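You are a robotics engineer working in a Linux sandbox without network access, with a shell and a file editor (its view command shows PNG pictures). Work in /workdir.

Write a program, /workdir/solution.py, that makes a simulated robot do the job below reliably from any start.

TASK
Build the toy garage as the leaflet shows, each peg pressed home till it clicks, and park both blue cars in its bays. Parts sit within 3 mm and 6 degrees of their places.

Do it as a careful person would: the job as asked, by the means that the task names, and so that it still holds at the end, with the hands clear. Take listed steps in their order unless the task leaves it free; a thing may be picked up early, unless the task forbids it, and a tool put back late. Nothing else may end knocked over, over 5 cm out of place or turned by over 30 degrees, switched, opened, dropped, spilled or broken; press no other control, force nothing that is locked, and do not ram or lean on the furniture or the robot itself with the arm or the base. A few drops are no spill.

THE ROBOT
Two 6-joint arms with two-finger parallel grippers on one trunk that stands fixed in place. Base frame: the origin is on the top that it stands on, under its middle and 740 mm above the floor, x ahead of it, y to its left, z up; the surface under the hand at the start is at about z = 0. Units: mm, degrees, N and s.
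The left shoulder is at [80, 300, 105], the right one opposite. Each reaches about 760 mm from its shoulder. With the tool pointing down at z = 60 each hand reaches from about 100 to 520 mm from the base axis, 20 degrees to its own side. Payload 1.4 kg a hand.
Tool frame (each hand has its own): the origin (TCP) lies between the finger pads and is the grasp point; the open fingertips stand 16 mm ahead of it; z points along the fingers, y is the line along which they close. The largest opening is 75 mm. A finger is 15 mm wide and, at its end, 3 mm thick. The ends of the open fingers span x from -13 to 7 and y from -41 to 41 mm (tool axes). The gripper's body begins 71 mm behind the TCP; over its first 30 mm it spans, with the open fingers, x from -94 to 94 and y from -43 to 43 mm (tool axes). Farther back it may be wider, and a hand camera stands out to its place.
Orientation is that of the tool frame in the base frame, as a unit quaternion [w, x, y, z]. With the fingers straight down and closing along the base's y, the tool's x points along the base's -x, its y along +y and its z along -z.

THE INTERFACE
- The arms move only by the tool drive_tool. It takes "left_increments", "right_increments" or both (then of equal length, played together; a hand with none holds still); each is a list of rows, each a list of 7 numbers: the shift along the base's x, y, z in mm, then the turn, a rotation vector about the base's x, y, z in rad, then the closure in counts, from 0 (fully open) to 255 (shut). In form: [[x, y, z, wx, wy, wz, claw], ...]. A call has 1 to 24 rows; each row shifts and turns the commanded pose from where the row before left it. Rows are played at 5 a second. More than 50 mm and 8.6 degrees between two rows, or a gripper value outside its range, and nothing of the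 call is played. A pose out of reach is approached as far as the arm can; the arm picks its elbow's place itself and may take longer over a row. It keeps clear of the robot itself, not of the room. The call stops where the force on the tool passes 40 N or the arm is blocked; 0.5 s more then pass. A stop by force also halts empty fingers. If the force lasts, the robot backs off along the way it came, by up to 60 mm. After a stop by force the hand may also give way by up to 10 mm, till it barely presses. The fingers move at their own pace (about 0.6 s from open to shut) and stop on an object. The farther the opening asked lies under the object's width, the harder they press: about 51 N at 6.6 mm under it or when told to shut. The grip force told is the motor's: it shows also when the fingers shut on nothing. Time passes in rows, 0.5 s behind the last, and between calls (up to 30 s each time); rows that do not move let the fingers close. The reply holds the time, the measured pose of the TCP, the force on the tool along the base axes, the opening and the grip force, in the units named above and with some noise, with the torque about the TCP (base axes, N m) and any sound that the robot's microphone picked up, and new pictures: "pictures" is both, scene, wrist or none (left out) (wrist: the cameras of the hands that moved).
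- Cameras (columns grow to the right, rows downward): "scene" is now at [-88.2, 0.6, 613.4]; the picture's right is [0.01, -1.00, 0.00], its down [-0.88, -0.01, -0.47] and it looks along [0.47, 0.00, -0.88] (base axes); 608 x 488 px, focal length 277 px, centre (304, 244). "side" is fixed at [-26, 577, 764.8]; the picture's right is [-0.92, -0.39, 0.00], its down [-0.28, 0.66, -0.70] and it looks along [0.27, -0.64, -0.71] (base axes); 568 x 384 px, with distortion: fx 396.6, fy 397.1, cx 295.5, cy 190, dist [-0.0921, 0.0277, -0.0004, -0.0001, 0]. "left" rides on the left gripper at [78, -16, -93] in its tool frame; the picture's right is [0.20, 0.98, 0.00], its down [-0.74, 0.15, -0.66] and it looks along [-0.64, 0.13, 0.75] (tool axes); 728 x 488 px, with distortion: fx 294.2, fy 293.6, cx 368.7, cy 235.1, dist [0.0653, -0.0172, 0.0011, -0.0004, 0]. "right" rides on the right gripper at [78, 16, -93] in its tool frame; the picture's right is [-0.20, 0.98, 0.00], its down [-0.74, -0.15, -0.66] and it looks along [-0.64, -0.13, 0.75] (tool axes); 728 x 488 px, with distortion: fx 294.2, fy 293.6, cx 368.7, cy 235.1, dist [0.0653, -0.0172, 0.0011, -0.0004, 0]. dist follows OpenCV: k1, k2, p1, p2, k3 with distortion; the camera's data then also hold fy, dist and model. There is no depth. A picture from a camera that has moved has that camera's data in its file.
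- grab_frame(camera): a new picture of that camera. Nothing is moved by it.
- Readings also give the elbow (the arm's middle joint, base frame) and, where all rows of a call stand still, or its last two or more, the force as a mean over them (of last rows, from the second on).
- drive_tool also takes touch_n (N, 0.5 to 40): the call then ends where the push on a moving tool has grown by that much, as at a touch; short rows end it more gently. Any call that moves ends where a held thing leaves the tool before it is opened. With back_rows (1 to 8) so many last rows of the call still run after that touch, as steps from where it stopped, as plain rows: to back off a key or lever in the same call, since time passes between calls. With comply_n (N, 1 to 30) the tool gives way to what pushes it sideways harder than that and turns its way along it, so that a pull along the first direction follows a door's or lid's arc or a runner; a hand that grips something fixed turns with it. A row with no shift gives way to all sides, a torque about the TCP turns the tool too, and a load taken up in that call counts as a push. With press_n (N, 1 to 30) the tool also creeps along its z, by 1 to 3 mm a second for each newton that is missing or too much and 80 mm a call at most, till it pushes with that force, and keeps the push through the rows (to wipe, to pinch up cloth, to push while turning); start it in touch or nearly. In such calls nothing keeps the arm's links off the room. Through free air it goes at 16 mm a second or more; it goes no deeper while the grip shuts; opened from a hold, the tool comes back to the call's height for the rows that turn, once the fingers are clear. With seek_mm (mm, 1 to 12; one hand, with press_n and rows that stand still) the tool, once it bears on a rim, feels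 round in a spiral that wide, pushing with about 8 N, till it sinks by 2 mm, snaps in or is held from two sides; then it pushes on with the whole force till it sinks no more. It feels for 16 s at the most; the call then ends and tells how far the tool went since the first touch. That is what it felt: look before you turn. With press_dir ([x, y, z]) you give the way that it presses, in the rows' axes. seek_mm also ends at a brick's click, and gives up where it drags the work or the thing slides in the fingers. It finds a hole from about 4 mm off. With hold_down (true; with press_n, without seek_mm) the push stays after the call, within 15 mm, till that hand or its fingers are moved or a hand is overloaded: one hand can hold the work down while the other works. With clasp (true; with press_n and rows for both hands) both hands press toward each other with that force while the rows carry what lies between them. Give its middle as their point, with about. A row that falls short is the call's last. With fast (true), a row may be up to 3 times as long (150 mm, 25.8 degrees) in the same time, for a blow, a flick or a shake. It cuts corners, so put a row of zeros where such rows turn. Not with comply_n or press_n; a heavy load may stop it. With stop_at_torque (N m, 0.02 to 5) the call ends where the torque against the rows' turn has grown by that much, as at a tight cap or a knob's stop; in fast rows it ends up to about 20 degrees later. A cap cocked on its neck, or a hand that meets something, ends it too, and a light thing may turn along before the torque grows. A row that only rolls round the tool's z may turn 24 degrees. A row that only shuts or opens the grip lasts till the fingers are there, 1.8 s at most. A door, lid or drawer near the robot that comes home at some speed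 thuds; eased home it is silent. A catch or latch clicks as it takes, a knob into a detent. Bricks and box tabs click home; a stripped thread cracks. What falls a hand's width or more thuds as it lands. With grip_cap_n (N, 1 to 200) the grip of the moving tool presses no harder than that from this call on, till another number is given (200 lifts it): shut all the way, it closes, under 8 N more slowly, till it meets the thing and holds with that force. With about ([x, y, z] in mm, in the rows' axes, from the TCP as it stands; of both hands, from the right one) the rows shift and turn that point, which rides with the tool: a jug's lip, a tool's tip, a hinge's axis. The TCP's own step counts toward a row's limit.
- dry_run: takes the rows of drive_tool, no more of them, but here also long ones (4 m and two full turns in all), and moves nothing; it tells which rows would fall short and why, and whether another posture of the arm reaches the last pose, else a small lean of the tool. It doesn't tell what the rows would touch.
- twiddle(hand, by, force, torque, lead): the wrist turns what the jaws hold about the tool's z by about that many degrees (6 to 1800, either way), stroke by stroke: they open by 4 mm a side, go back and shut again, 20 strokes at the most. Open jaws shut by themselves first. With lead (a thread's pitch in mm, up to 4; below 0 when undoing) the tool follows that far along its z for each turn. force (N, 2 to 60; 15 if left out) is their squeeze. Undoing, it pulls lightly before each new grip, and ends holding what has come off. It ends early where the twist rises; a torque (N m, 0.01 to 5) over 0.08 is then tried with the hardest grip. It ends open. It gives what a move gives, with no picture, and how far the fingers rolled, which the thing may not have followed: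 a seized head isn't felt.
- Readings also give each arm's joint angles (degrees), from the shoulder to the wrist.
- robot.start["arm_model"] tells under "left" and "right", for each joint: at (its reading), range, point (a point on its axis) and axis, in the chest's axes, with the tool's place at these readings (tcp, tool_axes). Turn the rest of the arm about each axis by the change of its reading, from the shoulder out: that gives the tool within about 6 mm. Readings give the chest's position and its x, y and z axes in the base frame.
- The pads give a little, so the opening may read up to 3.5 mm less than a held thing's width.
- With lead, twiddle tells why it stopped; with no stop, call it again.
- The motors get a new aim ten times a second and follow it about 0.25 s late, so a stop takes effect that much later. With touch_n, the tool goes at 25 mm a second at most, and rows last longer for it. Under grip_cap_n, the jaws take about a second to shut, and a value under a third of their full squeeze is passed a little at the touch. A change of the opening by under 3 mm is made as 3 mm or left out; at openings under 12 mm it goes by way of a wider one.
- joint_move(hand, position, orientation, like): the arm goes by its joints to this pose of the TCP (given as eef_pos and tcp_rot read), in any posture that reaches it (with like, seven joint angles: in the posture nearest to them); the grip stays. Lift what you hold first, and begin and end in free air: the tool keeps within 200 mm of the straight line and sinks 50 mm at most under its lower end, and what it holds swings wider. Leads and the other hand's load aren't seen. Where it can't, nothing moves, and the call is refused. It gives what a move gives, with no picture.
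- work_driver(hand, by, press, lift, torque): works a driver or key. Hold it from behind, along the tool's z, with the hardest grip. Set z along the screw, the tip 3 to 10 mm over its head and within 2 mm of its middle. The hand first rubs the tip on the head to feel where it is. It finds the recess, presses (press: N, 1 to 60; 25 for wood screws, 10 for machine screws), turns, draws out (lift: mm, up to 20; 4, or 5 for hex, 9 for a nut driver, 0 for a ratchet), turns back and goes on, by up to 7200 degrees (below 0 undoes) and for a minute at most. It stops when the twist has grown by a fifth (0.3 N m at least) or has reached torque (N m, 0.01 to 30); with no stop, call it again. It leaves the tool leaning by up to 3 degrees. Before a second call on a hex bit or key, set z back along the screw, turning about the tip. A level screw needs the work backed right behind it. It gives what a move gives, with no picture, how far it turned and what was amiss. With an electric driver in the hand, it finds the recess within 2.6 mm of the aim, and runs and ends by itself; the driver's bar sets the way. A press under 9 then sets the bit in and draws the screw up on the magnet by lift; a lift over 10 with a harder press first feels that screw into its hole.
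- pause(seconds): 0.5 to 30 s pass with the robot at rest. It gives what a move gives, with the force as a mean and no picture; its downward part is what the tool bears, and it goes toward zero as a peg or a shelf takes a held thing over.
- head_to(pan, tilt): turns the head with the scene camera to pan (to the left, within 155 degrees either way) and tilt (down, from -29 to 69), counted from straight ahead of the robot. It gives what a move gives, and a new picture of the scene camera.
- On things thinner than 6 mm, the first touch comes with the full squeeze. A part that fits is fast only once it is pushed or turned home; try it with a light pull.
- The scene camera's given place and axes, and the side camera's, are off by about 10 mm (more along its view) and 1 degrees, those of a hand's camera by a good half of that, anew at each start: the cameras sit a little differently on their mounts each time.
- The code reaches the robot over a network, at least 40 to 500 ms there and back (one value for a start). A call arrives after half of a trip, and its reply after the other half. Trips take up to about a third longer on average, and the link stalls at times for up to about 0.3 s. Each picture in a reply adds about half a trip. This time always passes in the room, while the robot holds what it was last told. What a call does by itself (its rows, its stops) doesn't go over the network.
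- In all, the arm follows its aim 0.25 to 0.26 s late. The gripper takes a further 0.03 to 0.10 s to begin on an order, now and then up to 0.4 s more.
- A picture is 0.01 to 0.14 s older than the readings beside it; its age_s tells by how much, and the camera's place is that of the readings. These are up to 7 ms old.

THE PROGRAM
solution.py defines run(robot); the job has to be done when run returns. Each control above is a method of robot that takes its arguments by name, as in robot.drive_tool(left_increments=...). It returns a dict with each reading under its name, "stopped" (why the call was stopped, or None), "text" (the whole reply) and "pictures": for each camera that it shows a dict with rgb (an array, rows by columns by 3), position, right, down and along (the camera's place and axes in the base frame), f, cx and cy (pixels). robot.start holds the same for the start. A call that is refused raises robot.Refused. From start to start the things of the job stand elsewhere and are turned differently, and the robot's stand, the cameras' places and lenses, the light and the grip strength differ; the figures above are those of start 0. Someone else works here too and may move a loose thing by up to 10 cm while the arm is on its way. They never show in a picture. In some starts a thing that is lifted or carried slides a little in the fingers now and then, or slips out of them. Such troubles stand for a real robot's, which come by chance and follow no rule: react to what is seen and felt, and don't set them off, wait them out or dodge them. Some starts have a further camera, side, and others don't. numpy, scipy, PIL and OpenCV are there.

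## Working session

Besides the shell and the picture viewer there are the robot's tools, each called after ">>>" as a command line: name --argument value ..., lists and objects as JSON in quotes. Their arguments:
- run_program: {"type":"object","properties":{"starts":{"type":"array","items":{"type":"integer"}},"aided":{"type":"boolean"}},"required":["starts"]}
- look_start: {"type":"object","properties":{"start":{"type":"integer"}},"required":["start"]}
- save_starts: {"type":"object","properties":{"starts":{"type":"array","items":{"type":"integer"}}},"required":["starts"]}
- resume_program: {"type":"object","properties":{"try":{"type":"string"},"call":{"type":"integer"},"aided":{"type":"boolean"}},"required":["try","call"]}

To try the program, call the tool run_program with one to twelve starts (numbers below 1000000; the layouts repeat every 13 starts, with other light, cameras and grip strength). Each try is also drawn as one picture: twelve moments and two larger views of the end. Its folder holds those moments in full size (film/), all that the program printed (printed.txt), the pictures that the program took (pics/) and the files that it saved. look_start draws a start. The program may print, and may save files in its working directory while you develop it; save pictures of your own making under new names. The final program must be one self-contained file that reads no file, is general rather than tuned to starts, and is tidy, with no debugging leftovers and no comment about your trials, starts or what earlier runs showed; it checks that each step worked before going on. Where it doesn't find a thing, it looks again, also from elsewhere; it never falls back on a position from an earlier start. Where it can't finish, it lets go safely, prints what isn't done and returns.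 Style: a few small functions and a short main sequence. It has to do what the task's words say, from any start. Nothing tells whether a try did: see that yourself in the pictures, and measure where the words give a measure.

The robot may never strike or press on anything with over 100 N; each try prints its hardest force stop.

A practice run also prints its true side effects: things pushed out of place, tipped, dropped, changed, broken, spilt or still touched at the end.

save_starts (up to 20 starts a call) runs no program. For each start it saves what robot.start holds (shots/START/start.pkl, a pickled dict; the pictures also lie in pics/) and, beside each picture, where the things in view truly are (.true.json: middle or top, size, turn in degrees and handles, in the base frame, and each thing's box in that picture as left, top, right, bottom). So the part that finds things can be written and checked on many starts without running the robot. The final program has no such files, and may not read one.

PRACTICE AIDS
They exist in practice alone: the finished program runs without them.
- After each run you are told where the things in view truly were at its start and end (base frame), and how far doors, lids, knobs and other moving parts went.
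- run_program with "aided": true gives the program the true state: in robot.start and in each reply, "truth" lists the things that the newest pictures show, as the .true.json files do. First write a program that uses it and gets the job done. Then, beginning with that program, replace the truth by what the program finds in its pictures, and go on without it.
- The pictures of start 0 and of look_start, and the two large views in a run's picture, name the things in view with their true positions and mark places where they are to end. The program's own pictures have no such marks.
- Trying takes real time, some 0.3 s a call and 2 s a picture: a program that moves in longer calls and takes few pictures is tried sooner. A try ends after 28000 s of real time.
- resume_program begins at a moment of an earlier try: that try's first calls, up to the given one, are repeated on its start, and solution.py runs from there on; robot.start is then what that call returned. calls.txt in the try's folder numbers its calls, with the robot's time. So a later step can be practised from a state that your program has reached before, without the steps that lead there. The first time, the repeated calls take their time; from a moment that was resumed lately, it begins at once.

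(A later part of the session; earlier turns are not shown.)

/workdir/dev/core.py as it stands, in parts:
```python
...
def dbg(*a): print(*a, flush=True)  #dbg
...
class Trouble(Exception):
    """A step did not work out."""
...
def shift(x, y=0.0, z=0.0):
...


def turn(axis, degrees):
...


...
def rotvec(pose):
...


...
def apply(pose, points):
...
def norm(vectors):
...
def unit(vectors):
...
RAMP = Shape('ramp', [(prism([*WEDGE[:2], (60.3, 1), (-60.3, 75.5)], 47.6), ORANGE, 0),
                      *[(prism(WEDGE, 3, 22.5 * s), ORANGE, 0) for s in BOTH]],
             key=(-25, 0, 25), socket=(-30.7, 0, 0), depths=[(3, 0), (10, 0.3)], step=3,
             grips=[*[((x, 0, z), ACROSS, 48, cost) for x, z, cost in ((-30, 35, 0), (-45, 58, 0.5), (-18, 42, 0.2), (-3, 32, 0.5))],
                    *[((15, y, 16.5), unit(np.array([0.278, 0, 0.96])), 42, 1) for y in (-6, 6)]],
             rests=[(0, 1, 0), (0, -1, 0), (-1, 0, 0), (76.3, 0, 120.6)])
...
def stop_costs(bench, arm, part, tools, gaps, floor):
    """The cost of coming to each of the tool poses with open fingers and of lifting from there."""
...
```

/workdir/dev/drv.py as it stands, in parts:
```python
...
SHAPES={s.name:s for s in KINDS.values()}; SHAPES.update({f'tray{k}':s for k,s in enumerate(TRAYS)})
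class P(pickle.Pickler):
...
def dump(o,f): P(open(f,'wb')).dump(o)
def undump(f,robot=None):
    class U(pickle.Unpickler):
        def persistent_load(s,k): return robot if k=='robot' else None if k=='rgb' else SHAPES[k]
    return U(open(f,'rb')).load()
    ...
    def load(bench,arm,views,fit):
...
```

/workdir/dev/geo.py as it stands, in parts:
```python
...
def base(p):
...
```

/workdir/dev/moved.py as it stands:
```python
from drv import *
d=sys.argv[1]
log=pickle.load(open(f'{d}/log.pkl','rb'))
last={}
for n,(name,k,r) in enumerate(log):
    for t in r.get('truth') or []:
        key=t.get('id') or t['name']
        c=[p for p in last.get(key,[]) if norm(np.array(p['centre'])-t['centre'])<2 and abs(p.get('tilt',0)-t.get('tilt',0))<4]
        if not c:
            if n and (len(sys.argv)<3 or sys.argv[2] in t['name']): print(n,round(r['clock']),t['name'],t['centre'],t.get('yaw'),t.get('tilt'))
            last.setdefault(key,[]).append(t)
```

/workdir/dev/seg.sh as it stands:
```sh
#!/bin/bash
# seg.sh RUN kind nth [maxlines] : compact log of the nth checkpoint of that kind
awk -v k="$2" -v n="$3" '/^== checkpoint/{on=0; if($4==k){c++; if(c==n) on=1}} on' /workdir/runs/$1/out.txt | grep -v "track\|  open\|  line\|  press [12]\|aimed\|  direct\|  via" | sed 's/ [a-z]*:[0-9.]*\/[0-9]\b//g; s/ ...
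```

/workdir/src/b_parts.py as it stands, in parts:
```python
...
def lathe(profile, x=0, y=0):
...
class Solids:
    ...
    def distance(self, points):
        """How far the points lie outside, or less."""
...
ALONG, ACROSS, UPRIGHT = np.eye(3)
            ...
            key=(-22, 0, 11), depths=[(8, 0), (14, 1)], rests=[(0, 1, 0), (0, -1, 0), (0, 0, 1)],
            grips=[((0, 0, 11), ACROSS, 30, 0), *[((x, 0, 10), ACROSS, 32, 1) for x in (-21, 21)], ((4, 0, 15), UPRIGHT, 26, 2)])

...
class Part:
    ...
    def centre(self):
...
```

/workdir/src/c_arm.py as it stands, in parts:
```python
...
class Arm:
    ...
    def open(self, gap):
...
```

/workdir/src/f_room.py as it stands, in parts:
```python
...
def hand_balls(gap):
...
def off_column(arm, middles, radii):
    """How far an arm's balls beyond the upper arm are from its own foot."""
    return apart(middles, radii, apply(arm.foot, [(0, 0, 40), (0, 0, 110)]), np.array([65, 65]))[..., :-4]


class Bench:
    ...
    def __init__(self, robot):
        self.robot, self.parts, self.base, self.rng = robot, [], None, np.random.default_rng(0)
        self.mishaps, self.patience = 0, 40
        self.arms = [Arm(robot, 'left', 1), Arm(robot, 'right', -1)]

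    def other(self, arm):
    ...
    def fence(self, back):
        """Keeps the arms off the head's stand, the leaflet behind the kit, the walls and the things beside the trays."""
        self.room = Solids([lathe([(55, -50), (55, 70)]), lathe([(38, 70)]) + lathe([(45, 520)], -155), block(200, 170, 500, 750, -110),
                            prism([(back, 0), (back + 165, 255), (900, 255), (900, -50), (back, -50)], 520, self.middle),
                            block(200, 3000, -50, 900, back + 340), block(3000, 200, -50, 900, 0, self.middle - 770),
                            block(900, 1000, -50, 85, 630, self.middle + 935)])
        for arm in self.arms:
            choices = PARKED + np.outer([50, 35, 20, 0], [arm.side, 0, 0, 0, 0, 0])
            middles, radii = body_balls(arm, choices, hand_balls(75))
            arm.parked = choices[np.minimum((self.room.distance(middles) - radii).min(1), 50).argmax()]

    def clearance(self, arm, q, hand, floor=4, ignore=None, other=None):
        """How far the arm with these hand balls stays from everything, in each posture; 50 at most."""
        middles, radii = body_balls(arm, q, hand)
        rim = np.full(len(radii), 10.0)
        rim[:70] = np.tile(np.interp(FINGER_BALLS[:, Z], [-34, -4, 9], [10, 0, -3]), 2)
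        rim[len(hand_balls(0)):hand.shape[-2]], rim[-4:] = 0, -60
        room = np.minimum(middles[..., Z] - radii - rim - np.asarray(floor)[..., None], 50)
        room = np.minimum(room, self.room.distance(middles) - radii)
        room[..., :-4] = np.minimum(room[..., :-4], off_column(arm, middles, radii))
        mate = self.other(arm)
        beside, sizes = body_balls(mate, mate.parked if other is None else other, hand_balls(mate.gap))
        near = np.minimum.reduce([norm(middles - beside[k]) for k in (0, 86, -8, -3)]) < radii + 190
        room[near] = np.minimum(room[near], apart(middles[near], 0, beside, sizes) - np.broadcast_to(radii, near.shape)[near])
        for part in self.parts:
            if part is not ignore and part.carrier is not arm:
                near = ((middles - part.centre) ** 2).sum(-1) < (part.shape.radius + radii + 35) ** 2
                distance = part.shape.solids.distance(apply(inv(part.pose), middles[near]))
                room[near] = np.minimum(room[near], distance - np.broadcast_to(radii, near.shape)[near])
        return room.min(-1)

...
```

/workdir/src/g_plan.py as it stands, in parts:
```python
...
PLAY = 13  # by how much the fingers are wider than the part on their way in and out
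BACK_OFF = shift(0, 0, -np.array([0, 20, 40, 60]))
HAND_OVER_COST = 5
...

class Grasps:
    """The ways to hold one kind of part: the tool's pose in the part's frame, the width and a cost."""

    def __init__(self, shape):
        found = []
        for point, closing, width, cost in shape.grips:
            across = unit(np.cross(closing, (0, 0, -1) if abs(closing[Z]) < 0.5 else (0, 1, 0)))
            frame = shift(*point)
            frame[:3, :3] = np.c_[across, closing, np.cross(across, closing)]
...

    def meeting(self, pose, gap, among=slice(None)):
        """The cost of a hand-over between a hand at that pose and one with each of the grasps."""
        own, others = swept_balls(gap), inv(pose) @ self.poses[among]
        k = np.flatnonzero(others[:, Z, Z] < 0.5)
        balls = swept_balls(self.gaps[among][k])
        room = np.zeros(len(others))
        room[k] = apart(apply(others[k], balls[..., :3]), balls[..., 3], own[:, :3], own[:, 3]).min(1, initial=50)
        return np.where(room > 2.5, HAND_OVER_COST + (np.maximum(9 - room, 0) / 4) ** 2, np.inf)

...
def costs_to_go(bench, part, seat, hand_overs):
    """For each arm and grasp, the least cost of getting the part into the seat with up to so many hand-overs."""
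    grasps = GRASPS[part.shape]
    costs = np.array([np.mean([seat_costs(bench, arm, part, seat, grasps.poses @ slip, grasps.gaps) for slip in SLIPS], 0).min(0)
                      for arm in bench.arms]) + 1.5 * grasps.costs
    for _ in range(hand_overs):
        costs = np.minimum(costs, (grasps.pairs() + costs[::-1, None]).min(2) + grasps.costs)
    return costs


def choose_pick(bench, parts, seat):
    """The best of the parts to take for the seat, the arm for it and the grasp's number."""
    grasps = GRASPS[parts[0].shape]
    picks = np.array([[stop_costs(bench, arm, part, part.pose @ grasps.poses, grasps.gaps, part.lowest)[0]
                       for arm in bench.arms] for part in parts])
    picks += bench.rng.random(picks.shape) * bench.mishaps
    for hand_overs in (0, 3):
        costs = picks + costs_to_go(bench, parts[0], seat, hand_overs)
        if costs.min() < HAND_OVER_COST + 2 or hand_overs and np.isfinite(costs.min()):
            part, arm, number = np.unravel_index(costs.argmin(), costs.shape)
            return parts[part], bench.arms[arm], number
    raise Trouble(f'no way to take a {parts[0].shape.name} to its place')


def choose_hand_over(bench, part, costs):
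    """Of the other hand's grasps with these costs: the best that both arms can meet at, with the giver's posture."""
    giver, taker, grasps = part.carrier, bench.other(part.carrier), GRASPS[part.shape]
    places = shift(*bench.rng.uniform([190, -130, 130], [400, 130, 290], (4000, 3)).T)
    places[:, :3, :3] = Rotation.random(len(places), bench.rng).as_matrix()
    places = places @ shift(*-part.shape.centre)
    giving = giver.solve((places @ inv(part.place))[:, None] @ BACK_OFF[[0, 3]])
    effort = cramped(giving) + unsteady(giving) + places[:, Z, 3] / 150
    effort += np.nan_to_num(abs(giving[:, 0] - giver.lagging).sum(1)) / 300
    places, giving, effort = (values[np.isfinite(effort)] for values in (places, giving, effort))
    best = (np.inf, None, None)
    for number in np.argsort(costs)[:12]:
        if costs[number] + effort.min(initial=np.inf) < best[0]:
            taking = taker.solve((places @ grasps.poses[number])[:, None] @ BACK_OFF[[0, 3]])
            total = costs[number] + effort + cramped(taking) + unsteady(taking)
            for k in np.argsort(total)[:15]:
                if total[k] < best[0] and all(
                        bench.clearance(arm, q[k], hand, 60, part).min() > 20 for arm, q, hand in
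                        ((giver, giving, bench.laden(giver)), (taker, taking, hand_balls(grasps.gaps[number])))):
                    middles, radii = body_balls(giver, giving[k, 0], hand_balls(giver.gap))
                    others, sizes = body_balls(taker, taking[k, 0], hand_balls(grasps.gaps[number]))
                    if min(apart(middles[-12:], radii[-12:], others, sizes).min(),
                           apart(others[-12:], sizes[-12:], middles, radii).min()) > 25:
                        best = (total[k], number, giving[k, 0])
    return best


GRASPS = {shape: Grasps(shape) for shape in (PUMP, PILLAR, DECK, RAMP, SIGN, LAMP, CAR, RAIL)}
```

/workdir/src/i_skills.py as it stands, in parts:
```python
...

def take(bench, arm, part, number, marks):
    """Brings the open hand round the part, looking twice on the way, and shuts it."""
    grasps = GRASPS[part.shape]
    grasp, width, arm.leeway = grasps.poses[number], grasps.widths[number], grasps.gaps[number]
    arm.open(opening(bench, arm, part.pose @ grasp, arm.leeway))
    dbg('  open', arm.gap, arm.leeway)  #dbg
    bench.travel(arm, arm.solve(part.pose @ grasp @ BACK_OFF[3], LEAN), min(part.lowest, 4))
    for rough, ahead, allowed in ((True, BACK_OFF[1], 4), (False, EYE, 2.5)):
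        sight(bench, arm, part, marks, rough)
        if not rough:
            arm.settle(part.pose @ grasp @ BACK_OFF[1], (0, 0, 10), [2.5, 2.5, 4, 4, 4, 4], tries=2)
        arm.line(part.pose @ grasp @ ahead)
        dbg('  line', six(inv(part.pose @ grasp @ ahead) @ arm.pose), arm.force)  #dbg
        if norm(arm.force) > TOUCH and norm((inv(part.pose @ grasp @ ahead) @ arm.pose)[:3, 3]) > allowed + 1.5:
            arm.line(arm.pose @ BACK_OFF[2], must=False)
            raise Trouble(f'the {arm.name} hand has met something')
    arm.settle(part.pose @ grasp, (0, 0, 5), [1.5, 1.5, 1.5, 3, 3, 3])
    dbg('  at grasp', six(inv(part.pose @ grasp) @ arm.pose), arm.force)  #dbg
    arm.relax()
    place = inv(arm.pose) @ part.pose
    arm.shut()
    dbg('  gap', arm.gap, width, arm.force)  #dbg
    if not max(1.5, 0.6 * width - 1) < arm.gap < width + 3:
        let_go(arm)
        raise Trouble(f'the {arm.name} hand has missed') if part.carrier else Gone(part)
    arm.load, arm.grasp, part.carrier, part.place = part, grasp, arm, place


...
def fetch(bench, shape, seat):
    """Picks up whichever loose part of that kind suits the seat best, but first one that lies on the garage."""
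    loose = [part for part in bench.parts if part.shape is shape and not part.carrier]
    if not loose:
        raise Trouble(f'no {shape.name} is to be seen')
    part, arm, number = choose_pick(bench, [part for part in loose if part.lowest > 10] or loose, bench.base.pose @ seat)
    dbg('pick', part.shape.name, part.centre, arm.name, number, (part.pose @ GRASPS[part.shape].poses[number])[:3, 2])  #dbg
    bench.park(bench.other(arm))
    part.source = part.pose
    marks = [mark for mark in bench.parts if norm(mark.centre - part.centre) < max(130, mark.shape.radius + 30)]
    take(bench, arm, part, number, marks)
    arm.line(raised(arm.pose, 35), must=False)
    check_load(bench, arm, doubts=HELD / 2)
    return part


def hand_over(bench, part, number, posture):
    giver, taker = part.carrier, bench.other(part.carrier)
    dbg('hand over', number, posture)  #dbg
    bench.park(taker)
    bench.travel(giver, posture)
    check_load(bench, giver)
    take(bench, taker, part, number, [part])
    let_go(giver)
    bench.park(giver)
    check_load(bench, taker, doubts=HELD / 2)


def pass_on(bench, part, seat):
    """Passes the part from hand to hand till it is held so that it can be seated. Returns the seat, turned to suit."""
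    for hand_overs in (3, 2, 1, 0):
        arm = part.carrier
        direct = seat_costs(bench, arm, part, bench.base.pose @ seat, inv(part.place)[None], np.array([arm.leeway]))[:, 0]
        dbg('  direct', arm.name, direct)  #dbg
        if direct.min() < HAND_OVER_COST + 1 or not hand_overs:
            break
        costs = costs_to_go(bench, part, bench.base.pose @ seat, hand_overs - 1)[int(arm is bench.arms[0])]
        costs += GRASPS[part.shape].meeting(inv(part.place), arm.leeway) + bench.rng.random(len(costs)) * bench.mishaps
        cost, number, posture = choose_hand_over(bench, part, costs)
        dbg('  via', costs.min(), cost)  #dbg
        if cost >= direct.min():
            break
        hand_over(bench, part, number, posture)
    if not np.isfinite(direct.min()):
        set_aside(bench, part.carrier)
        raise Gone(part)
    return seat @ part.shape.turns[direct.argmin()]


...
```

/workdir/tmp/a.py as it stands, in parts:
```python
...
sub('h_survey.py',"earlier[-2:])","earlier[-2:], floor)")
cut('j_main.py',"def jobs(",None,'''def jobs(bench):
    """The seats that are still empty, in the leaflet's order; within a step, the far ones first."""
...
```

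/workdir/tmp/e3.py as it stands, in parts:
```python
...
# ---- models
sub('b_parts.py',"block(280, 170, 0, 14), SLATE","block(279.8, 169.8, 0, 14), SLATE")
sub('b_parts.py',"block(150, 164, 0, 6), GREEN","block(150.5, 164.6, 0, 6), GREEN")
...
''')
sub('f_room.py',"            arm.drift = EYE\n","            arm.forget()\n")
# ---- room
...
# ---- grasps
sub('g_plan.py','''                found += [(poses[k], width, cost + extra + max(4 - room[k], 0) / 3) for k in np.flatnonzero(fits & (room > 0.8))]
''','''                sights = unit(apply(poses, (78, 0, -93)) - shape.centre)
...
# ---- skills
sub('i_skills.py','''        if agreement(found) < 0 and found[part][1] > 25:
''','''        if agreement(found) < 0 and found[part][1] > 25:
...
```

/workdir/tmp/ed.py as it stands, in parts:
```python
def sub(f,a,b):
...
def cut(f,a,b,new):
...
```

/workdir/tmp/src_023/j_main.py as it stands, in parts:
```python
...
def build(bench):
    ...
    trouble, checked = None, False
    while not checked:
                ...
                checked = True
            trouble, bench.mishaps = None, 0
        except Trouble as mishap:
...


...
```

View /workdir/tmp/m.png

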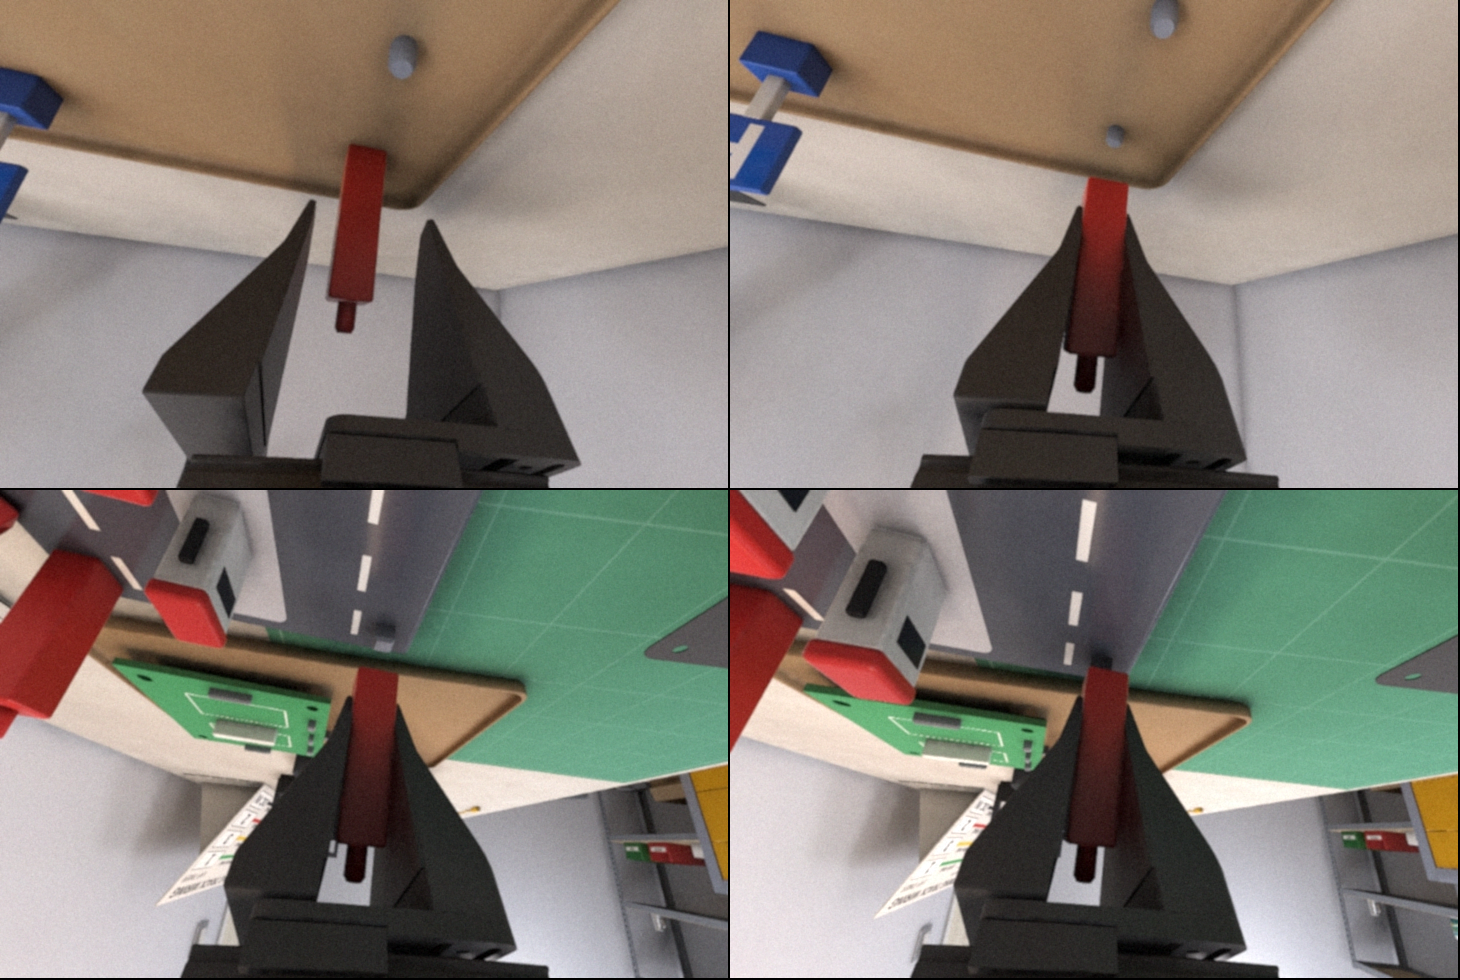

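```bash
cd /workdir/dev
cat > y3.py <<'E'
# Monte Carlo: can a dropped part be picked?
from plan import *
def drops(count,seed=0):
    r=np.random.default_rng(seed); cps=[]
    for d in sorted(glob.glob('/workdir/runs/024_start*')):
        seen=set()
        for m in re.finditer(r'== checkpoint (\d+) (\w+)',open(d+'/out.txt').read()):
            b=(m[1],m[2])
            if b not in seen and not (d.endswith('31') and int(m[1])>700): seen.add(b); cps.append((d,int(m[1]),m[2]))
    out=[]
    while len(out)<count:
        d,n,kind=cps[r.integers(len(cps))]
        if kind=='deck': continue
        bench=undump(f'{d}/cp{n:04d}.pkl'); shape=SHAPES[kind]
        if any(a.load for a in bench.arms): continue
        c=[p for p in bench.parts if p.shape is shape and not p.carrier]
        if not c: continue
        part=c[0]; others=[p for p in bench.parts if p is not part]; base=bench.base
        for _ in range(300):
            rests=shape.rests[1:] if shape not in (CAR,RAMP) else shape.rests
            xy=base.centre[:2]+r.uniform(-1,1,2)*[170,260]
            if not 110<xy[0]<430: continue
            for floor in (90,14,1.2,0):
                pose=shift(*xy,floor+.05)@turn(Z,r.uniform(0,360))@rests[r.integers(len(rests))]
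                pts=apply(pose,shape.points[:200]); mid=apply(pose,shape.centre)
                under=min(o.shape.solids.distance(apply(inv(o.pose),np.r_[mid[:2],floor-.5])) for o in others)<0
                if floor==0 or under: break
            room=min(min(o.shape.solids.distance(apply(inv(o.pose),pts)).min(),shape.solids.distance(apply(inv(pose)@o.pose,o.shape.points)).min()) for o in others)
            if room>-.3 and bench.room.distance(pts).min()>0 and min(norm(pts[:,:2]-a.foot[:2,3]).min() for a in bench.arms)>80: break
        else: continue
        part.place=pose; bench.mishaps=1
        for a in bench.arms: a.q=a.lagging=a.aim=a.parked; a.drift=EYE
        out.append((f'{d[-2:]}:{n} {kind} {part.centre.round()} floor {floor}',bench,part))
    return out
if __name__=='__main__':
    bad=0; N=int(sys.argv[1])
    for k,(tag,bench,part) in enumerate(drops(N)):
        g=GRASPS[part.shape]
        c=min(stop_costs(bench,arm,part,part.pose@g.poses,g.gaps,part.lowest)[0].min() for arm in bench.arms)
        if c>25: bad+=1; print(k,tag,round(c,1))
    print(bad,'of',N)
E
time python y3.py 150; grep -c "is not where" ../runs/02[34]*/out.txt | tr '\n' ' '
```

```text
13 33:277 pillar [150. 253.   9.] floor 0 inf
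18 31:316 pillar [341. 219.  23.] floor 14 inf
30 33:470 ramp [340.  49.  38.] floor 14 inf
63 36:786 car [173. 191.  13.] floor 0 inf
81 26:505 lamp [ 291. -218.    9.] floor 1.2 inf
149 28:623 lamp [444. 134.  21.] floor 14 inf
6 of 150
../runs/023_start14/out.txt:0 ../runs/023_start15/out.txt:1 ../runs/023_start16/out.txt:0 ../runs/023_start17/out.txt:0 ../runs/023_start18/out.txt:1 ../runs/023_start19/out.txt:0 ../runs/023_start21/out.txt:0 ../runs/023_start22/out.txt:0 ../runs/023_start24/out.txt:1 ../runs/023_start25/out.txt:1 ../runs/024_start26/out.txt:0 ../runs/024_start28/out.txt:1 ../runs/024_start29/out.txt:1 ../runs/024_start31/out.txt:1 ../runs/024_start32/out.txt:0 ../runs/024_start33/out.txt:0 ../runs/024_start34/out.txt:1 ../runs/024_start36/out.txt:0 ../runs/024_start37/out.txt:0 ../runs/024_start38/out.txt:0 
real	0m17.412s
user	0m17.022s
sys	0m0.380s
```

```bash
cd /workdir/dev && python - <<'E'
from drv import *
for d in ('022_start6','023_start19','024_start32'):
    log=pickle.load(open(f'/workdir/runs/{d}/log.pkl','rb'))
    print(d,[(t['name'][:6],t['centre'],t['yaw'],t['tilt']) for t in log[0][2]['truth'] if t['name'] in('pillar','garage base')])
E
python moved.py ../runs/024_start32 pillar | head -30; grep -n "^[a-z]" ../runs/024_start32/out.txt | head -20 | cut -c1-150
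```

```text
022_start6 [('garage', [297.0, 262.0, 12.0], -95.0, 0), ('pillar', [415.0, 32.0, 45.0], -90.0, 0), ('pillar', [415.0, -26.0, 45.0], -90.0, 0), ('pillar', [415.0, -84.0, 45.0], -90.0, 0), ('pillar', [415.0, -142.0, 45.0], -90.0, 0)]
023_start19 [('garage', [297.0, 262.0, 12.0], -95.0, 0), ('pillar', [415.0, 32.0, 45.0], -90.0, 0), ('pillar', [415.0, -26.0, 45.0], -90.0, 0), ('pillar', [415.0, -84.0, 45.0], -90.0, 0), ('pillar', [415.0, -142.0, 45.0], -90.0, 0)]
024_start32 [('garage', [297.0, 262.0, 12.0], -95.0, 0), ('pillar', [415.0, 32.0, 45.0], -90.0, 0), ('pillar', [415.0, -26.0, 45.0], -90.0, 0), ('pillar', [415.0, -84.0, 45.0], -90.0, 0), ('pillar', [415.0, -142.0, 45.0], -90.0, 0)]
245 422 pillar [415.0, 32.0, 84.0] -90.0 0
248 428 pillar [393.0, 322.0, 102.0] 55.0 3
250 430 pillar [406.0, 322.0, 17.0] -4.0 101
278 475 pillar [417.0, -26.0, 45.0] -90.0 1
281 479 pillar [415.0, -25.0, 82.0] -91.0 0
284 485 pillar [411.0, 300.0, 113.0] 48.0 3
286 488 pillar [379.0, 370.0, 91.0] 85.0 0
294 501 pillar [374.0, 376.0, 70.0] 85.0 1
297 506 pillar [374.0, 377.0, 68.0] 86.0 1
300 510 pillar [375.0, 378.0, 60.0] 86.0 2
302 511 pillar [373.0, 378.0, 56.0] 86.0 0
328 552 pillar [417.0, -84.0, 48.0] -90.0 1
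331 557 pillar [417.0, -84.0, 85.0] -90.0 1
334 564 pillar [369.0, 209.0, 145.0] 64.0 10
336 566 pillar [364.0, 250.0, 92.0] 85.0 3
339 570 pillar [363.0, 255.0, 71.0] 85.0 2
341 574 pillar [364.0, 255.0, 68.0] 86.0 1
344 580 pillar [364.0, 256.0, 59.0] 86.0 2
346 581 pillar [363.0, 256.0, 56.0] 85.0 1
373 620 pillar [413.0, -139.0, 80.0] -89.0 0
376 627 pillar [272.0, 364.0, 144.0] 69.0 8
378 629 pillar [240.0, 383.0, 89.0] 83.0 3
381 633 pillar [236.0, 386.0, 66.0] 84.0 2
383 636 pillar [233.0, 384.0, 66.0] 84.0 2
385 638 pillar [239.0, 387.0, 67.0] 84.0 1
386 640 pillar [239.0, 389.0, 68.0] 85.0 1
390 646 pillar [239.0, 388.0, 65.0] 85.0 1
392 650 pillar [408.0, 322.0, 16.0] -4.0 100
392 650 pillar [370.0, 378.0, 55.0] 86.0 0
392 650 pillar [361.0, 256.0, 55.0] 86.0 0
5:pick pump [ 346.11 -140.69   27.26] left 323 [ 0.27 -0.   -0.96]
18:seat left [-0.27  0.04 -0.96] [   0.85    2.51   50.78  118.41 -118.24   15.47]
34:pick pump [259.6   54.35  11.59] right 660 [-0.06  0.29 -0.96]
48:hand over 423 [ 60.27   8.81 122.24 -20.59 -24.44  68.47]
61:seat left [-0.  0. -1.] [   0.7     0.65   25.04  127.42 -126.87   -0.22]
132:pick pillar [409.9   35.5   45.36] left 287 [ 0.02 -0.26 -0.96]
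145:seat left [ 0.01  0.27 -0.96] [  1.62   0.85  56.91 177.73  -0.17 -24.72]
147:the left arm was stopped: stopped in row 7 (left hand): the held thing left the tool; the commanded pose is now the measured one
151:pick pillar [410.06 -22.42  45.79] left 234 [ 0.03 -0.27 -0.96]
164:seat left [ 0.01  0.27 -0.96] [ -0.58  -1.71  56.31 118.83 118.56 -15.45]
190:pick pillar [410.74 -81.22  45.36] left 232 [ 0.03 -0.51 -0.86]
203:seat left [ 0.03  0.48 -0.88] [ -0.46  -1.67  53.69 111.13 111.11 -28.15]
220:pick pillar [ 411.39 -141.25   44.81] left 145 [ 0.04 -0.5  -0.86]
233:seat left [ 0.03  0.46 -0.89] [  5.52   0.79  28.35 174.89   0.16 -42.4 ]
250:no way to take a pillar to its place
252:no way to take a pillar to its place
254:no way to take a pillar to its place
256:no way to take a pillar to its place
258:no way to take a pillar to its place
260:no way to take a pillar to its place
```

```bash
cd /workdir/tmp && cat > e1.py <<'E'
from ed import *
cut('g_plan.py','class Grasps:','    def meeting(','''def pad_frame(point, closing):
    """A frame at a grip's point, its y along the line on which the fingers close."""
    across, frame = unit(np.cross(closing, (0, 0, -1) if abs(closing[Z]) < 0.5 else (0, 1, 0))), shift(*point)
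    frame[:3, :3] = np.c_[across, closing, np.cross(across, closing)]
    return frame


def usual_grips(shape):
    """Poses of the tool all round each of the part's grips, with their width and cost."""
    for point, closing, width, cost in shape.grips:
        around = (pad_frame(point, closing) @ turn(Y, np.arange(0, 360, 15))[:, None] @ turn(Z, [0, 180])).reshape(-1, 4, 4)
        for depth, extra in shape.depths:
            yield around @ shift(0, 0, -depth), width, cost + extra


def odd_grips(shape, rng, count=4000):
    """The same for a tight spot: slid and tipped at random, as long as both pads still bear on the part."""
    for point, closing, width, cost in shape.grips:
        x, z, depth = rng.uniform(-1, 1, (3, count)) * [[0.4 * shape.radius], [0.4 * shape.radius], [5]]
        poses = (pad_frame(point, closing) @ shift(x, 0, z) @ turn(Y, rng.uniform(0, 360, count))
                 @ turn(Z, rng.choice([0, 180], count)) @ shift(0, 0, -8 - depth))
        pads = np.mgrid[-5:5:3, -1:2:2, 2:15:3].reshape(3, -1).T * [1, width / 2 - 1.7, 1]
        bearing = (shape.solids.distance(apply(poses, pads)) < 0).reshape(count, 4, 2, 5).sum((1, 3)).min(1)
        yield poses[bearing >= 4], width, cost + 12 / bearing[bearing >= 4]


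class Grasps:
    """Ways to hold one kind of part: the tool's pose in the part's frame, the width, the opening and a cost."""

    def __init__(self, shape, grips, play):
        found = []
        for poses, width, cost in grips:
            shut, wide = hand_balls(width + 1), hand_balls(min(width + play, 75))
            fits = (shape.solids.distance(apply(poses, shut[:, :3])) - shut[:, 3]).min(1) > -0.2
            room = (shape.solids.distance(apply(poses[:, None] @ BACK_OFF, wide[:, :3])) - wide[:, 3]).min((1, 2))
            sights = unit(apply(poses, (78, 0, -93)) - shape.centre)
            end_on = np.maximum(0.7 - norm(shape.size * np.sqrt(1 - sights ** 2)) / norm(shape.size), 0)
            costs = cost + np.maximum(4 - room, 0) / 3 + 12 * end_on
            found += [(poses[k], width, costs[k]) for k in np.flatnonzero(fits & (room > 0.8))]
        self.poses, self.widths, self.costs = map(np.array, zip(*found))
        self.gaps, self.known_pairs = np.minimum(self.widths + play, 75), None

    def __getitem__(self, number):
        return self.poses[number], self.widths[number], self.gaps[number]

''')
cut('g_plan.py','def choose_pick(','def choose_hand_over(','''def pick_costs(bench, arm, part, grasps):
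    """The cost of taking the part up with each of the grasps; higher near those that have just failed."""
    tools = part.pose @ grasps.poses
    costs = stop_costs(bench, arm, part, tools, grasps.gaps, part.lowest)[0]
    for tool in [tool for tried, tool in bench.tried if tried is arm]:
        costs += 1 + 6 * np.exp(-(norm(apply(tools, (78, 0, -93)) - apply(tool, (78, 0, -93))) / 50) ** 2)
    return costs + bench.rng.random(len(costs)) * bench.mishaps / 2


def choose_pick(bench, parts, seat):
    """The best of the parts to take for the seat, the arm for it and the grasp."""
    shape = parts[0].shape
    grasps = GRASPS[shape]
    picks = np.array([[pick_costs(bench, arm, part, grasps) for arm in bench.arms] for part in parts])
    costs = picks + costs_to_go(bench, parts[0], seat, 0)
    if costs.min() > HAND_OVER_COST + 2:
        costs = picks + costs_to_go(bench, parts[0], seat, 3)
    if picks.flat[costs.argmin()] > 12 or np.isinf(costs.min()):
        odd = Grasps(shape, odd_grips(shape, bench.rng), 0.6 * PLAY)
        others = np.array([[pick_costs(bench, arm, part, odd) for arm in bench.arms] for part in parts]) + odd.costs
        if others.min() + 4 * HAND_OVER_COST < costs.min():
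            grasps, costs = odd, others
    if np.isinf(costs.min()):
        raise Trouble(f'no way to take a {shape.name} to its place')
    part, arm, number = np.unravel_index(costs.argmin(), costs.shape)
    return parts[part], bench.arms[arm], grasps[number]


''')
sub('g_plan.py','GRASPS = {shape: Grasps(shape) for','GRASPS = {shape: Grasps(shape, usual_grips(shape), PLAY) for')
sub('g_plan.py','best = (total[k], number, giving[k, 0])','best = (total[k], grasps[number], giving[k, 0])')
sub('i_skills.py','''def take(bench, arm, part, number, marks):''','''def take(bench, arm, part, grip, marks):''')
sub('i_skills.py','''    grasps = GRASPS[part.shape]
    grasp, width, arm.leeway = grasps.poses[number], grasps.widths[number], grasps.gaps[number]
''','''    grasp, width, arm.leeway = grip
''')
sub('i_skills.py','part, arm, number = choose_pick','part, arm, grip = choose_pick')
sub('i_skills.py',"arm.name, number, (part.pose @ GRASPS[part.shape].poses[number])[:3, 2])","arm.name, grip[1:], (part.pose @ grip[0])[:3, 2])")
sub('i_skills.py','''    part.source = part.pose
''','''    part.source = part.pose
    bench.tried.append((arm, part.pose @ grip[0]))
''')
sub('i_skills.py','take(bench, arm, part, number, marks)\n','take(bench, arm, part, grip, marks)\n')
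sub('i_skills.py','def hand_over(bench, part, number, posture):','def hand_over(bench, part, grip, posture):')
sub('i_skills.py',"dbg('hand over', number, posture)","dbg('hand over', grip[1], posture)")
sub('i_skills.py','take(bench, taker, part, number, [part])','take(bench, taker, part, grip, [part])')
sub('i_skills.py','cost, number, posture = choose','cost, grip, posture = choose')
sub('i_skills.py','hand_over(bench, part, number, posture)\n','hand_over(bench, part, grip, posture)\n')
sub('j_main.py','trouble, bench.mishaps = None, 0','trouble, bench.mishaps, bench.tried = None, 0, []')
sub('f_room.py','self.mishaps, self.patience = 0, 40','self.mishaps, self.patience, self.tried = 0, 40, []')
sub('f_room.py','''        room[..., :-4] = np.minimum(room[..., :-4], off_column(arm, middles, radii))
        mate = self.other(arm)
''','''        mate = self.other(arm)
        room[..., :-4] = np.minimum.reduce([room[..., :-4], off_column(arm, middles, radii), off_column(mate, middles, radii)])
''')
sub('f_room.py',"beyond the upper arm are from its own foot.","beyond the upper arm are from that arm's foot.")
sub('f_room.py','"""How far an arm\'s balls','"""How far the balls')
sub('f_room.py','lathe([(38, 70)]) + lathe([(45, 520)], -155)','lathe([(45, 70)]) + lathe([(50, 520)], -155)')
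sub('b_parts.py','''            grips=[((0, 0, 11), ACROSS, 30, 0), *[((x, 0, 10), ACROSS, 32, 1) for x in (-21, 21)], ((4, 0, 15), UPRIGHT, 26, 2)])''',
'''            grips=[((0, 0, 11), ACROSS, 30, 0), *[((x, 0, 10), ACROSS, 32, 1) for x in (-21, 21)], ((4, 0, 15), UPRIGHT, 26, 2),
                   ((5, 0, 21), ACROSS, 25, 3), ((0, 0, 10), ALONG, 66, 4)])''')
E
python e1.py && cd .. && python build.py && cd dev && sed -i 's/^def undump(f,robot=None):/def undump(f,robot=None):\n    o=undump_(f,robot); b=o[0] if isinstance(o,tuple) else o\n    if isinstance(b,Bench): b.__dict__.setdefault("tried",[]); b.fence(max(440,*[p.centre[0]+20 for p in b.parts]))\n    return o\ndef undump_(f,robot=None):/' drv.py
cat > y4.py <<'E'
from y3 import *
def tryit(tag,bench,part):
    g=GRASPS[part.shape]; t=time.time()
    c=min(pick_costs(bench,arm,part,g).min() for arm in bench.arms)
    if c>12:
        odd=Grasps(part.shape,odd_grips(part.shape,bench.rng),.6*PLAY); cs=np.array([pick_costs(bench,arm,part,odd)+odd.costs for arm in bench.arms])
        a,k=np.unravel_index(cs.argmin(),cs.shape); print(tag,round(c,1),'odd',len(odd.costs),cs.min().round(1),bench.arms[a].name,odd.widths[k],(part.pose@odd.poses[k])[:3,2].round(2),odd.poses[k][:3,3].round(),round(time.time()-t,1),flush=True)
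    return c
for d,n,kind in (('024_start33',724,'car'),('024_start32',403,'pillar'),('024_start36',794,'car')):
    b=undump(f'/workdir/runs/{d}/cp{n:04d}.pkl'); b.mishaps=0
    print(d,tryit(d,b,[p for p in b.parts if p.shape.name==kind and not p.carrier][0]))
for x in drops(int(sys.argv[1])): tryit(*x)
E
time python y4.py 300
```

```text
024_start33 0.00011764555742047858
024_start32 inf odd 11815 3.1 left 18 [-0.06 -0.06 -1.  ] [  0. -20.  35.] 5.1
024_start32 inf
024_start36 0.00017338452494852774
33:277 pillar [150. 253.   9.] floor 0 inf odd 11831 2.2 left 18 [-0.27 -0.2  -0.94] [  0. -15.   3.] 7.0
31:316 pillar [341. 219.  23.] floor 14 inf odd 11811 4.1 left 18 [ 0.45  0.03 -0.89] [  0. -15.   5.] 4.7
33:470 ramp [340.  49.  38.] floor 14 inf odd 8988 inf left 48 [-0.03  1.    0.  ] [-12.   0.  13.] 1.8
37:685 lamp [ 410. -185.    7.] floor 0 inf odd 6535 2.1 right 14 [ 0.04 -0.02 -1.  ] [  0. -13.   3.] 2.9
37:789 railing [ 386. -267.   12.] floor 0 inf odd 9236 2.1 right 9 [-0.11 -0.11 -0.99] [-13.   0.  -7.] 3.5
26:505 lamp [ 291. -218.    9.] floor 1.2 inf odd 6472 inf left 14 [0.04 0.12 0.99] [ 0. -2.  4.] 4.7
28:582 lamp [256. 218.   7.] floor 0 inf odd 6430 11.6 left 15 [ 0.46 -0.43 -0.78] [  0. -11.  55.] 3.4
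33:277 pillar [214.  26.   9.] floor 0 13.0 odd 11831 1.7 left 18 [ 0.05 -0.01 -1.  ] [ 0. -9.  7.] 4.7
31:239 pillar [240. 442.  10.] floor 1.2 20.5 odd 11747 1.5 left 18 [-0.22 -0.05 -0.97] [  0. -17.  17.] 3.0
38:364 pillar [ 181. -427.    9.] floor 0 18.6 odd 11749 3.5 right 18 [ 0.    0.01 -1.  ] [  0. -20.  23.] 6.0
37:789 railing [ 390. -284.   12.] floor 0 inf odd 9236 inf left 9 [-0.62  0.42  0.66] [-26.   0.  32.] 4.8
26:159 pillar [ 269. -202.   10.] floor 1.2 17.9 odd 11671 2.5 right 18 [ 0.15 -0.02 -0.99] [  0. -15.  57.] 6.6
38:639 lamp [ 206. -207.   21.] floor 14 inf odd 6468 inf left 14 [0.36 0.06 0.93] [ 0. -1.  5.] 3.4
29:932 car [357. 158.  30.] floor 14 inf odd 8699 inf left 30 [-0.89 -0.46 -0.  ] [-1.  0. 18.] 6.8
36:790 car [216. 307.  16.] floor 0 13.3 odd 8733 5.6 left 66 [ 0.12  0.22 -0.97] [ 0. 23. 10.] 9.8
38:639 lamp [ 431. -143.   97.] floor 90 inf odd 6468 6.7 right 15 [ 0.06  0.11 -0.99] [  0. -15.  60.] 3.9
36:655 lamp [374. 305.  21.] floor 14 inf odd 6382 2.5 left 14 [ 0.    0.11 -0.99] [  0. -17.   3.] 4.0
36:613 sign [261. 223.  28.] floor 14 inf odd 8589 3.0 left 13 [ 0.31  0.16 -0.94] [  0. -11.  -3.] 4.4
36:731 car [408. 231.  27.] floor 14 inf odd 8788 18.4 left 32 [ 0.15  0.03 -0.99] [-14.   0.  -5.] 5.8
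31:239 pillar [198. 289.   9.] floor 0 inf odd 11747 14.6 left 18 [-0.44 -0.05 -0.9 ] [  0. -21.  46.] 6.7
36:351 pillar [428. 205.   9.] floor 0 inf odd 11672 5.9 left 18 [-0.04 -0.2  -0.98] [  0. -22.   7.] 6.0
29:581 ramp [196. 258.  38.] floor 14 inf odd 9046 inf left 48 [-0.96  0.29 -0.  ] [-27.   0.  62.] 8.2
32:403 pillar [176. 145.   9.] floor 0 inf odd 11815 1.7 left 18 [ 0.01 -0.11 -0.99] [  0. -11.  69.] 5.4
37:274 pillar [368. -53.   9.] floor 0 18.0 odd 11757 1.1 right 18 [-0.02  0.01 -1.  ] [  0. -14.  65.] 4.8
34:580 ramp [237. 303.  38.] floor 14 inf odd 8969 inf left 48 [-0.88  0.47  0.  ] [-62.   0.  28.] 8.3
33:519 sign [198. 266.  14.] floor 0 inf odd 8565 inf left 13 [ 0.73 -0.5   0.47] [ 0. -9. -1.] 4.0
34:900 railing [161. 215.  26.] floor 14 inf odd 9371 12.2 left 9 [ 0.02 -0.01 -1.  ] [-38.   0.  -4.] 6.3
34:900 railing [163. 221.  19.] floor 14 inf odd 9371 inf left 9 [-0.99 -0.12 -0.  ] [15.  0.  4.] 5.9
33:519 sign [302. 195.  28.] floor 14 inf odd 8565 4.3 left 4 [-0.33 -0.49 -0.81] [ 0. -4. 67.] 4.5
36:765 car [380. 224.  30.] floor 14 inf odd 8725 inf left 30 [ 0.09 -1.   -0.  ] [ 4.  0. 15.] 7.4
29:333 pillar [256. 202.  23.] floor 14 inf odd 11723 4.3 left 18 [ 0.11 -0.01 -0.99] [  0. -18.   5.] 4.5
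31:279 pillar [397. 236.  23.] floor 14 inf odd 11780 4.9 left 18 [ 0.17 -0.   -0.98] [  0. -22.  62.] 5.3
28:623 lamp [308. 337.   7.] floor 0 inf odd 6526 4.6 left 14 [-0.23 -0.19 -0.95] [  0. -17.  -2.] 3.3
36:475 pillar [183. 235.   9.] floor 0 inf odd 11771 inf left 18 [ 0.11  0.01 -0.99] [ 0. -2. 30.] 6.3
real	3m44.581s
user	3m6.680s
sys	0m33.175s
```

```bash
cd /workdir/tmp && cat > e2.py <<'E'
from ed import *
sub('g_plan.py','''def odd_grips(shape, rng, count=4000):
    """The same for a tight spot: slid and tipped at random, as long as both pads still bear on the part."""
''','''def odd_grips(part, rng, count=4000):
    """The same from above, for a part in a tight spot: slid and tipped at random, so long as both pads bear on it."""
    shape = part.shape
''')
sub('g_plan.py','''        pads = np''','''        poses = poses[(part.pose @ poses)[:, Z, Z] < -0.3]
        pads = np''')
sub('g_plan.py','reshape(count, 4, 2, 5)','reshape(-1, 4, 2, 5)')
cut('g_plan.py','    if picks.flat[costs.argmin()] > 12','def choose_hand_over(','''    k, side, number = np.unravel_index(costs.argmin(), costs.shape)
    options = [(costs.min(), parts[k], bench.arms[side], grasps[number])]
    if picks[k, side, number] > 12 or np.isinf(costs.min()):
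        for part in parts:
            odd = Grasps(shape, odd_grips(part, bench.rng), 0.6 * PLAY)
            for arm in bench.arms:
                costs = pick_costs(bench, arm, part, odd) + odd.costs + 4 * HAND_OVER_COST
                options.append((costs.min(), part, arm, odd[costs.argmin()]))
    cost, *pick = min(options, key=first)
    if np.isinf(cost):
        raise Trouble(f'no way to take a {shape.name} to its place')
    return pick


''')
E
python e2.py && cd .. && python build.py && cd dev && sed -i 's/odd_grips(part.shape,/odd_grips(part,/' y4.py; python moved.py ../runs/024_start31 ramp | head -12; ./seg.sh 024_start31 ramp 1 30; python - <<'E'
from drv import *
import glob
for f in sorted(glob.glob('/workdir/runs/024_start31/cp*.pkl'))[:11]:
    b=undump(f); p=[p for p in b.parts if p.shape is RAMP]
    print(f[-8:],[(x.centre.round(),rotvec(x.pose).round(),round(x.lowest,1),np.round(x.quality,2)) for x in p])
E
```

```text
502 954 garage ramp [227.0, 508.0, 79.0] -85.0 0
505 962 garage ramp [306.0, 142.0, 227.0] 168.0 48
507 964 garage ramp [327.0, 138.0, 171.0] 167.0 48
522 989 garage ramp [328.0, 138.0, 173.0] 167.0 48
531 1007 garage ramp [350.0, 71.0, 173.0] -124.0 90
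545 1032 garage ramp [351.0, 70.0, 175.0] -124.0 90
554 1051 garage ramp [197.0, 510.0, 150.0] -6.0 27
556 1054 garage ramp [197.0, 510.0, 59.0] -7.0 3
558 1057 garage ramp [185.0, 499.0, 63.0] -6.0 1
559 1058 garage ramp [185.0, 498.0, 60.0] -5.0 1
560 1060 garage ramp [185.0, 499.0, 55.0] -5.0 1
561 1061 garage ramp [184.0, 500.0, 53.0] -5.0 1
== checkpoint 483 ramp cpu 89 clock 913.5
pick ramp [225.42 525.99 0.01] left 55 [-0.04 0.27 -0.96]
 [490] look left [6.96 1.26 -4.17 -0.21 -1.05 -2.16] ramp:0.93/181 
 [493] look left [-2.18 0.02 -0.56 -0.35 -0.31 0. ] ramp:0.96/152 
 at grasp [-0.28 -0.74 -0.53 0.15 -0.25 0.99] [0. -0.6 1.3]
 gap 47.0 48 [-0.5 0.8 0.1]
 [503] load left 0.90 slid [3.1 0.16 0.39 -0.16 -0.05 -0.61] truth-mine [-3.99 17.64 38.29] tilt 0/148
hand over 296 [-7.75 6.17 98.92 52.32 -47.94 -13.05]
 [508] load left 0.84 slid [2.92 0.19 0.48 -0.27 0.13 -0.66] truth-mine [16.9 -28.19 20.59] tilt 48/123
 [512] look right [-9.2 8.92 9.62 1.38 -0.18 -0.8 ] ramp:0.60/205
 [515] look right [-2.21 -0.45 3.33 -0.28 0.46 -0.27] ramp:0.68/138
 at grasp [-0.2 0.77 -0.84 -0.29 0.52 -0.14] [-1.3 -0.6 -0.1]
 gap 38.1 42 [-1.2 0.7 0.7]
 [529] load right 0.77 slid [-0.28 -0.65 0.56 0.52 -0.46 0.46] truth-mine [15.46 -29.07 21. ] tilt 49/122
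hand over 61 [45.96 0.81 105.07 16.29 16.05 -22.57]
 [532] load right 0.76 slid [-0.56 -0.5 0.58 0.63 -0.47 0.2 ] truth-mine [35.36 -23.43 -5.75] tilt 90/76
 [536] look left [-0.75 -2.06 3.25 -3.12 0.23 -1.63] ramp:0.69/278
 [539] look left [5.91 -0.37 10.99 0.11 0.18 -0.13] ramp:0.91/137
 at grasp [-0.54 -0.79 -0.35 0.05 -0.4 -0.02] [-2.2 0.4 0.3]
 gap 47.8 48 [0.1 -0.1 0.1]
 [552] load left 0.78 slid [-4.34 -1.17 -8.1 -0.9 -0.35 -0.3 ] truth-mine [35.07 -13.25 -7.94] tilt 90/77
a ramp is not where it was
 search [140. 498.55 15. ] 0 {'ramp': 1} 0
 search [180. 538.55 15. ] 1 {'ramp': 1} 0
 search [100. 458.55 15. ] 0 {'ramp': 1} 0
 search [260. 498.55 15. ] 1 {'ramp': 1} 0
 search [159.14 507.21 41.08] 1 {'ramp': 1} 1
 search [166.68 508.36 11.4 ] 1 {'ramp': 1} 1
 search [167.45 508.55 6.18] 1 {'ramp': 1} 1
 search [20. 618.55 15. ] 1 {'ramp': 1} 1
0069.pkl [(array([225., 526.,   0.]), array([-116.,  105.,   33.]), np.float64(-4.8), array([0.45, 0.84, 3.  ]))]
0129.pkl [(array([225., 526.,   0.]), array([-116.,  105.,   33.]), np.float64(-4.8), array([0.45, 0.84, 3.  ]))]
0202.pkl [(array([225., 526.,   0.]), array([-116.,  105.,   33.]), np.float64(-4.8), array([0.45, 0.84, 3.  ]))]
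0239.pkl [(array([225., 526.,   0.]), array([-116.,  105.,   33.]), np.float64(-4.8), array([0.45, 0.84, 3.  ]))]
0279.pkl [(array([225., 526.,   0.]), array([-116.,  105.,   33.]), np.float64(-4.8), array([0.45, 0.84, 3.  ]))]
0316.pkl [(array([225., 526.,   0.]), array([-116.,  105.,   33.]), np.float64(-4.8), array([0.45, 0.84, 3.  ]))]
0402.pkl [(array([225., 526.,   0.]), array([-116.,  105.,   33.]), np.float64(-4.8), array([0.45, 0.84, 3.  ]))]
0483.pkl [(array([225., 526.,   0.]), array([-116.,  105.,   33.]), np.float64(-4.8), array([0.45, 0.84, 3.  ]))]
0592.pkl [(array([167., 508.,   7.]), array([-174.,   16.,   37.]), np.float64(-6.5), array([0.43, 0.77, 3.  ]))]
0779.pkl [(array([235., 197.,  92.]), array([  -1.,    1., -177.]), np.float64(50.4), array([0.43, 0.77, 3.  ]))]
0920.pkl [(array([201., 466.,  38.]), array([  0.,   0., -70.]), np.float64(-3.3), array([0.43, 0.77, 3.  ]))]Exception ignored on flushing sys.stdout:
BrokenPipeError: [Errno 32] Broken pipe
```

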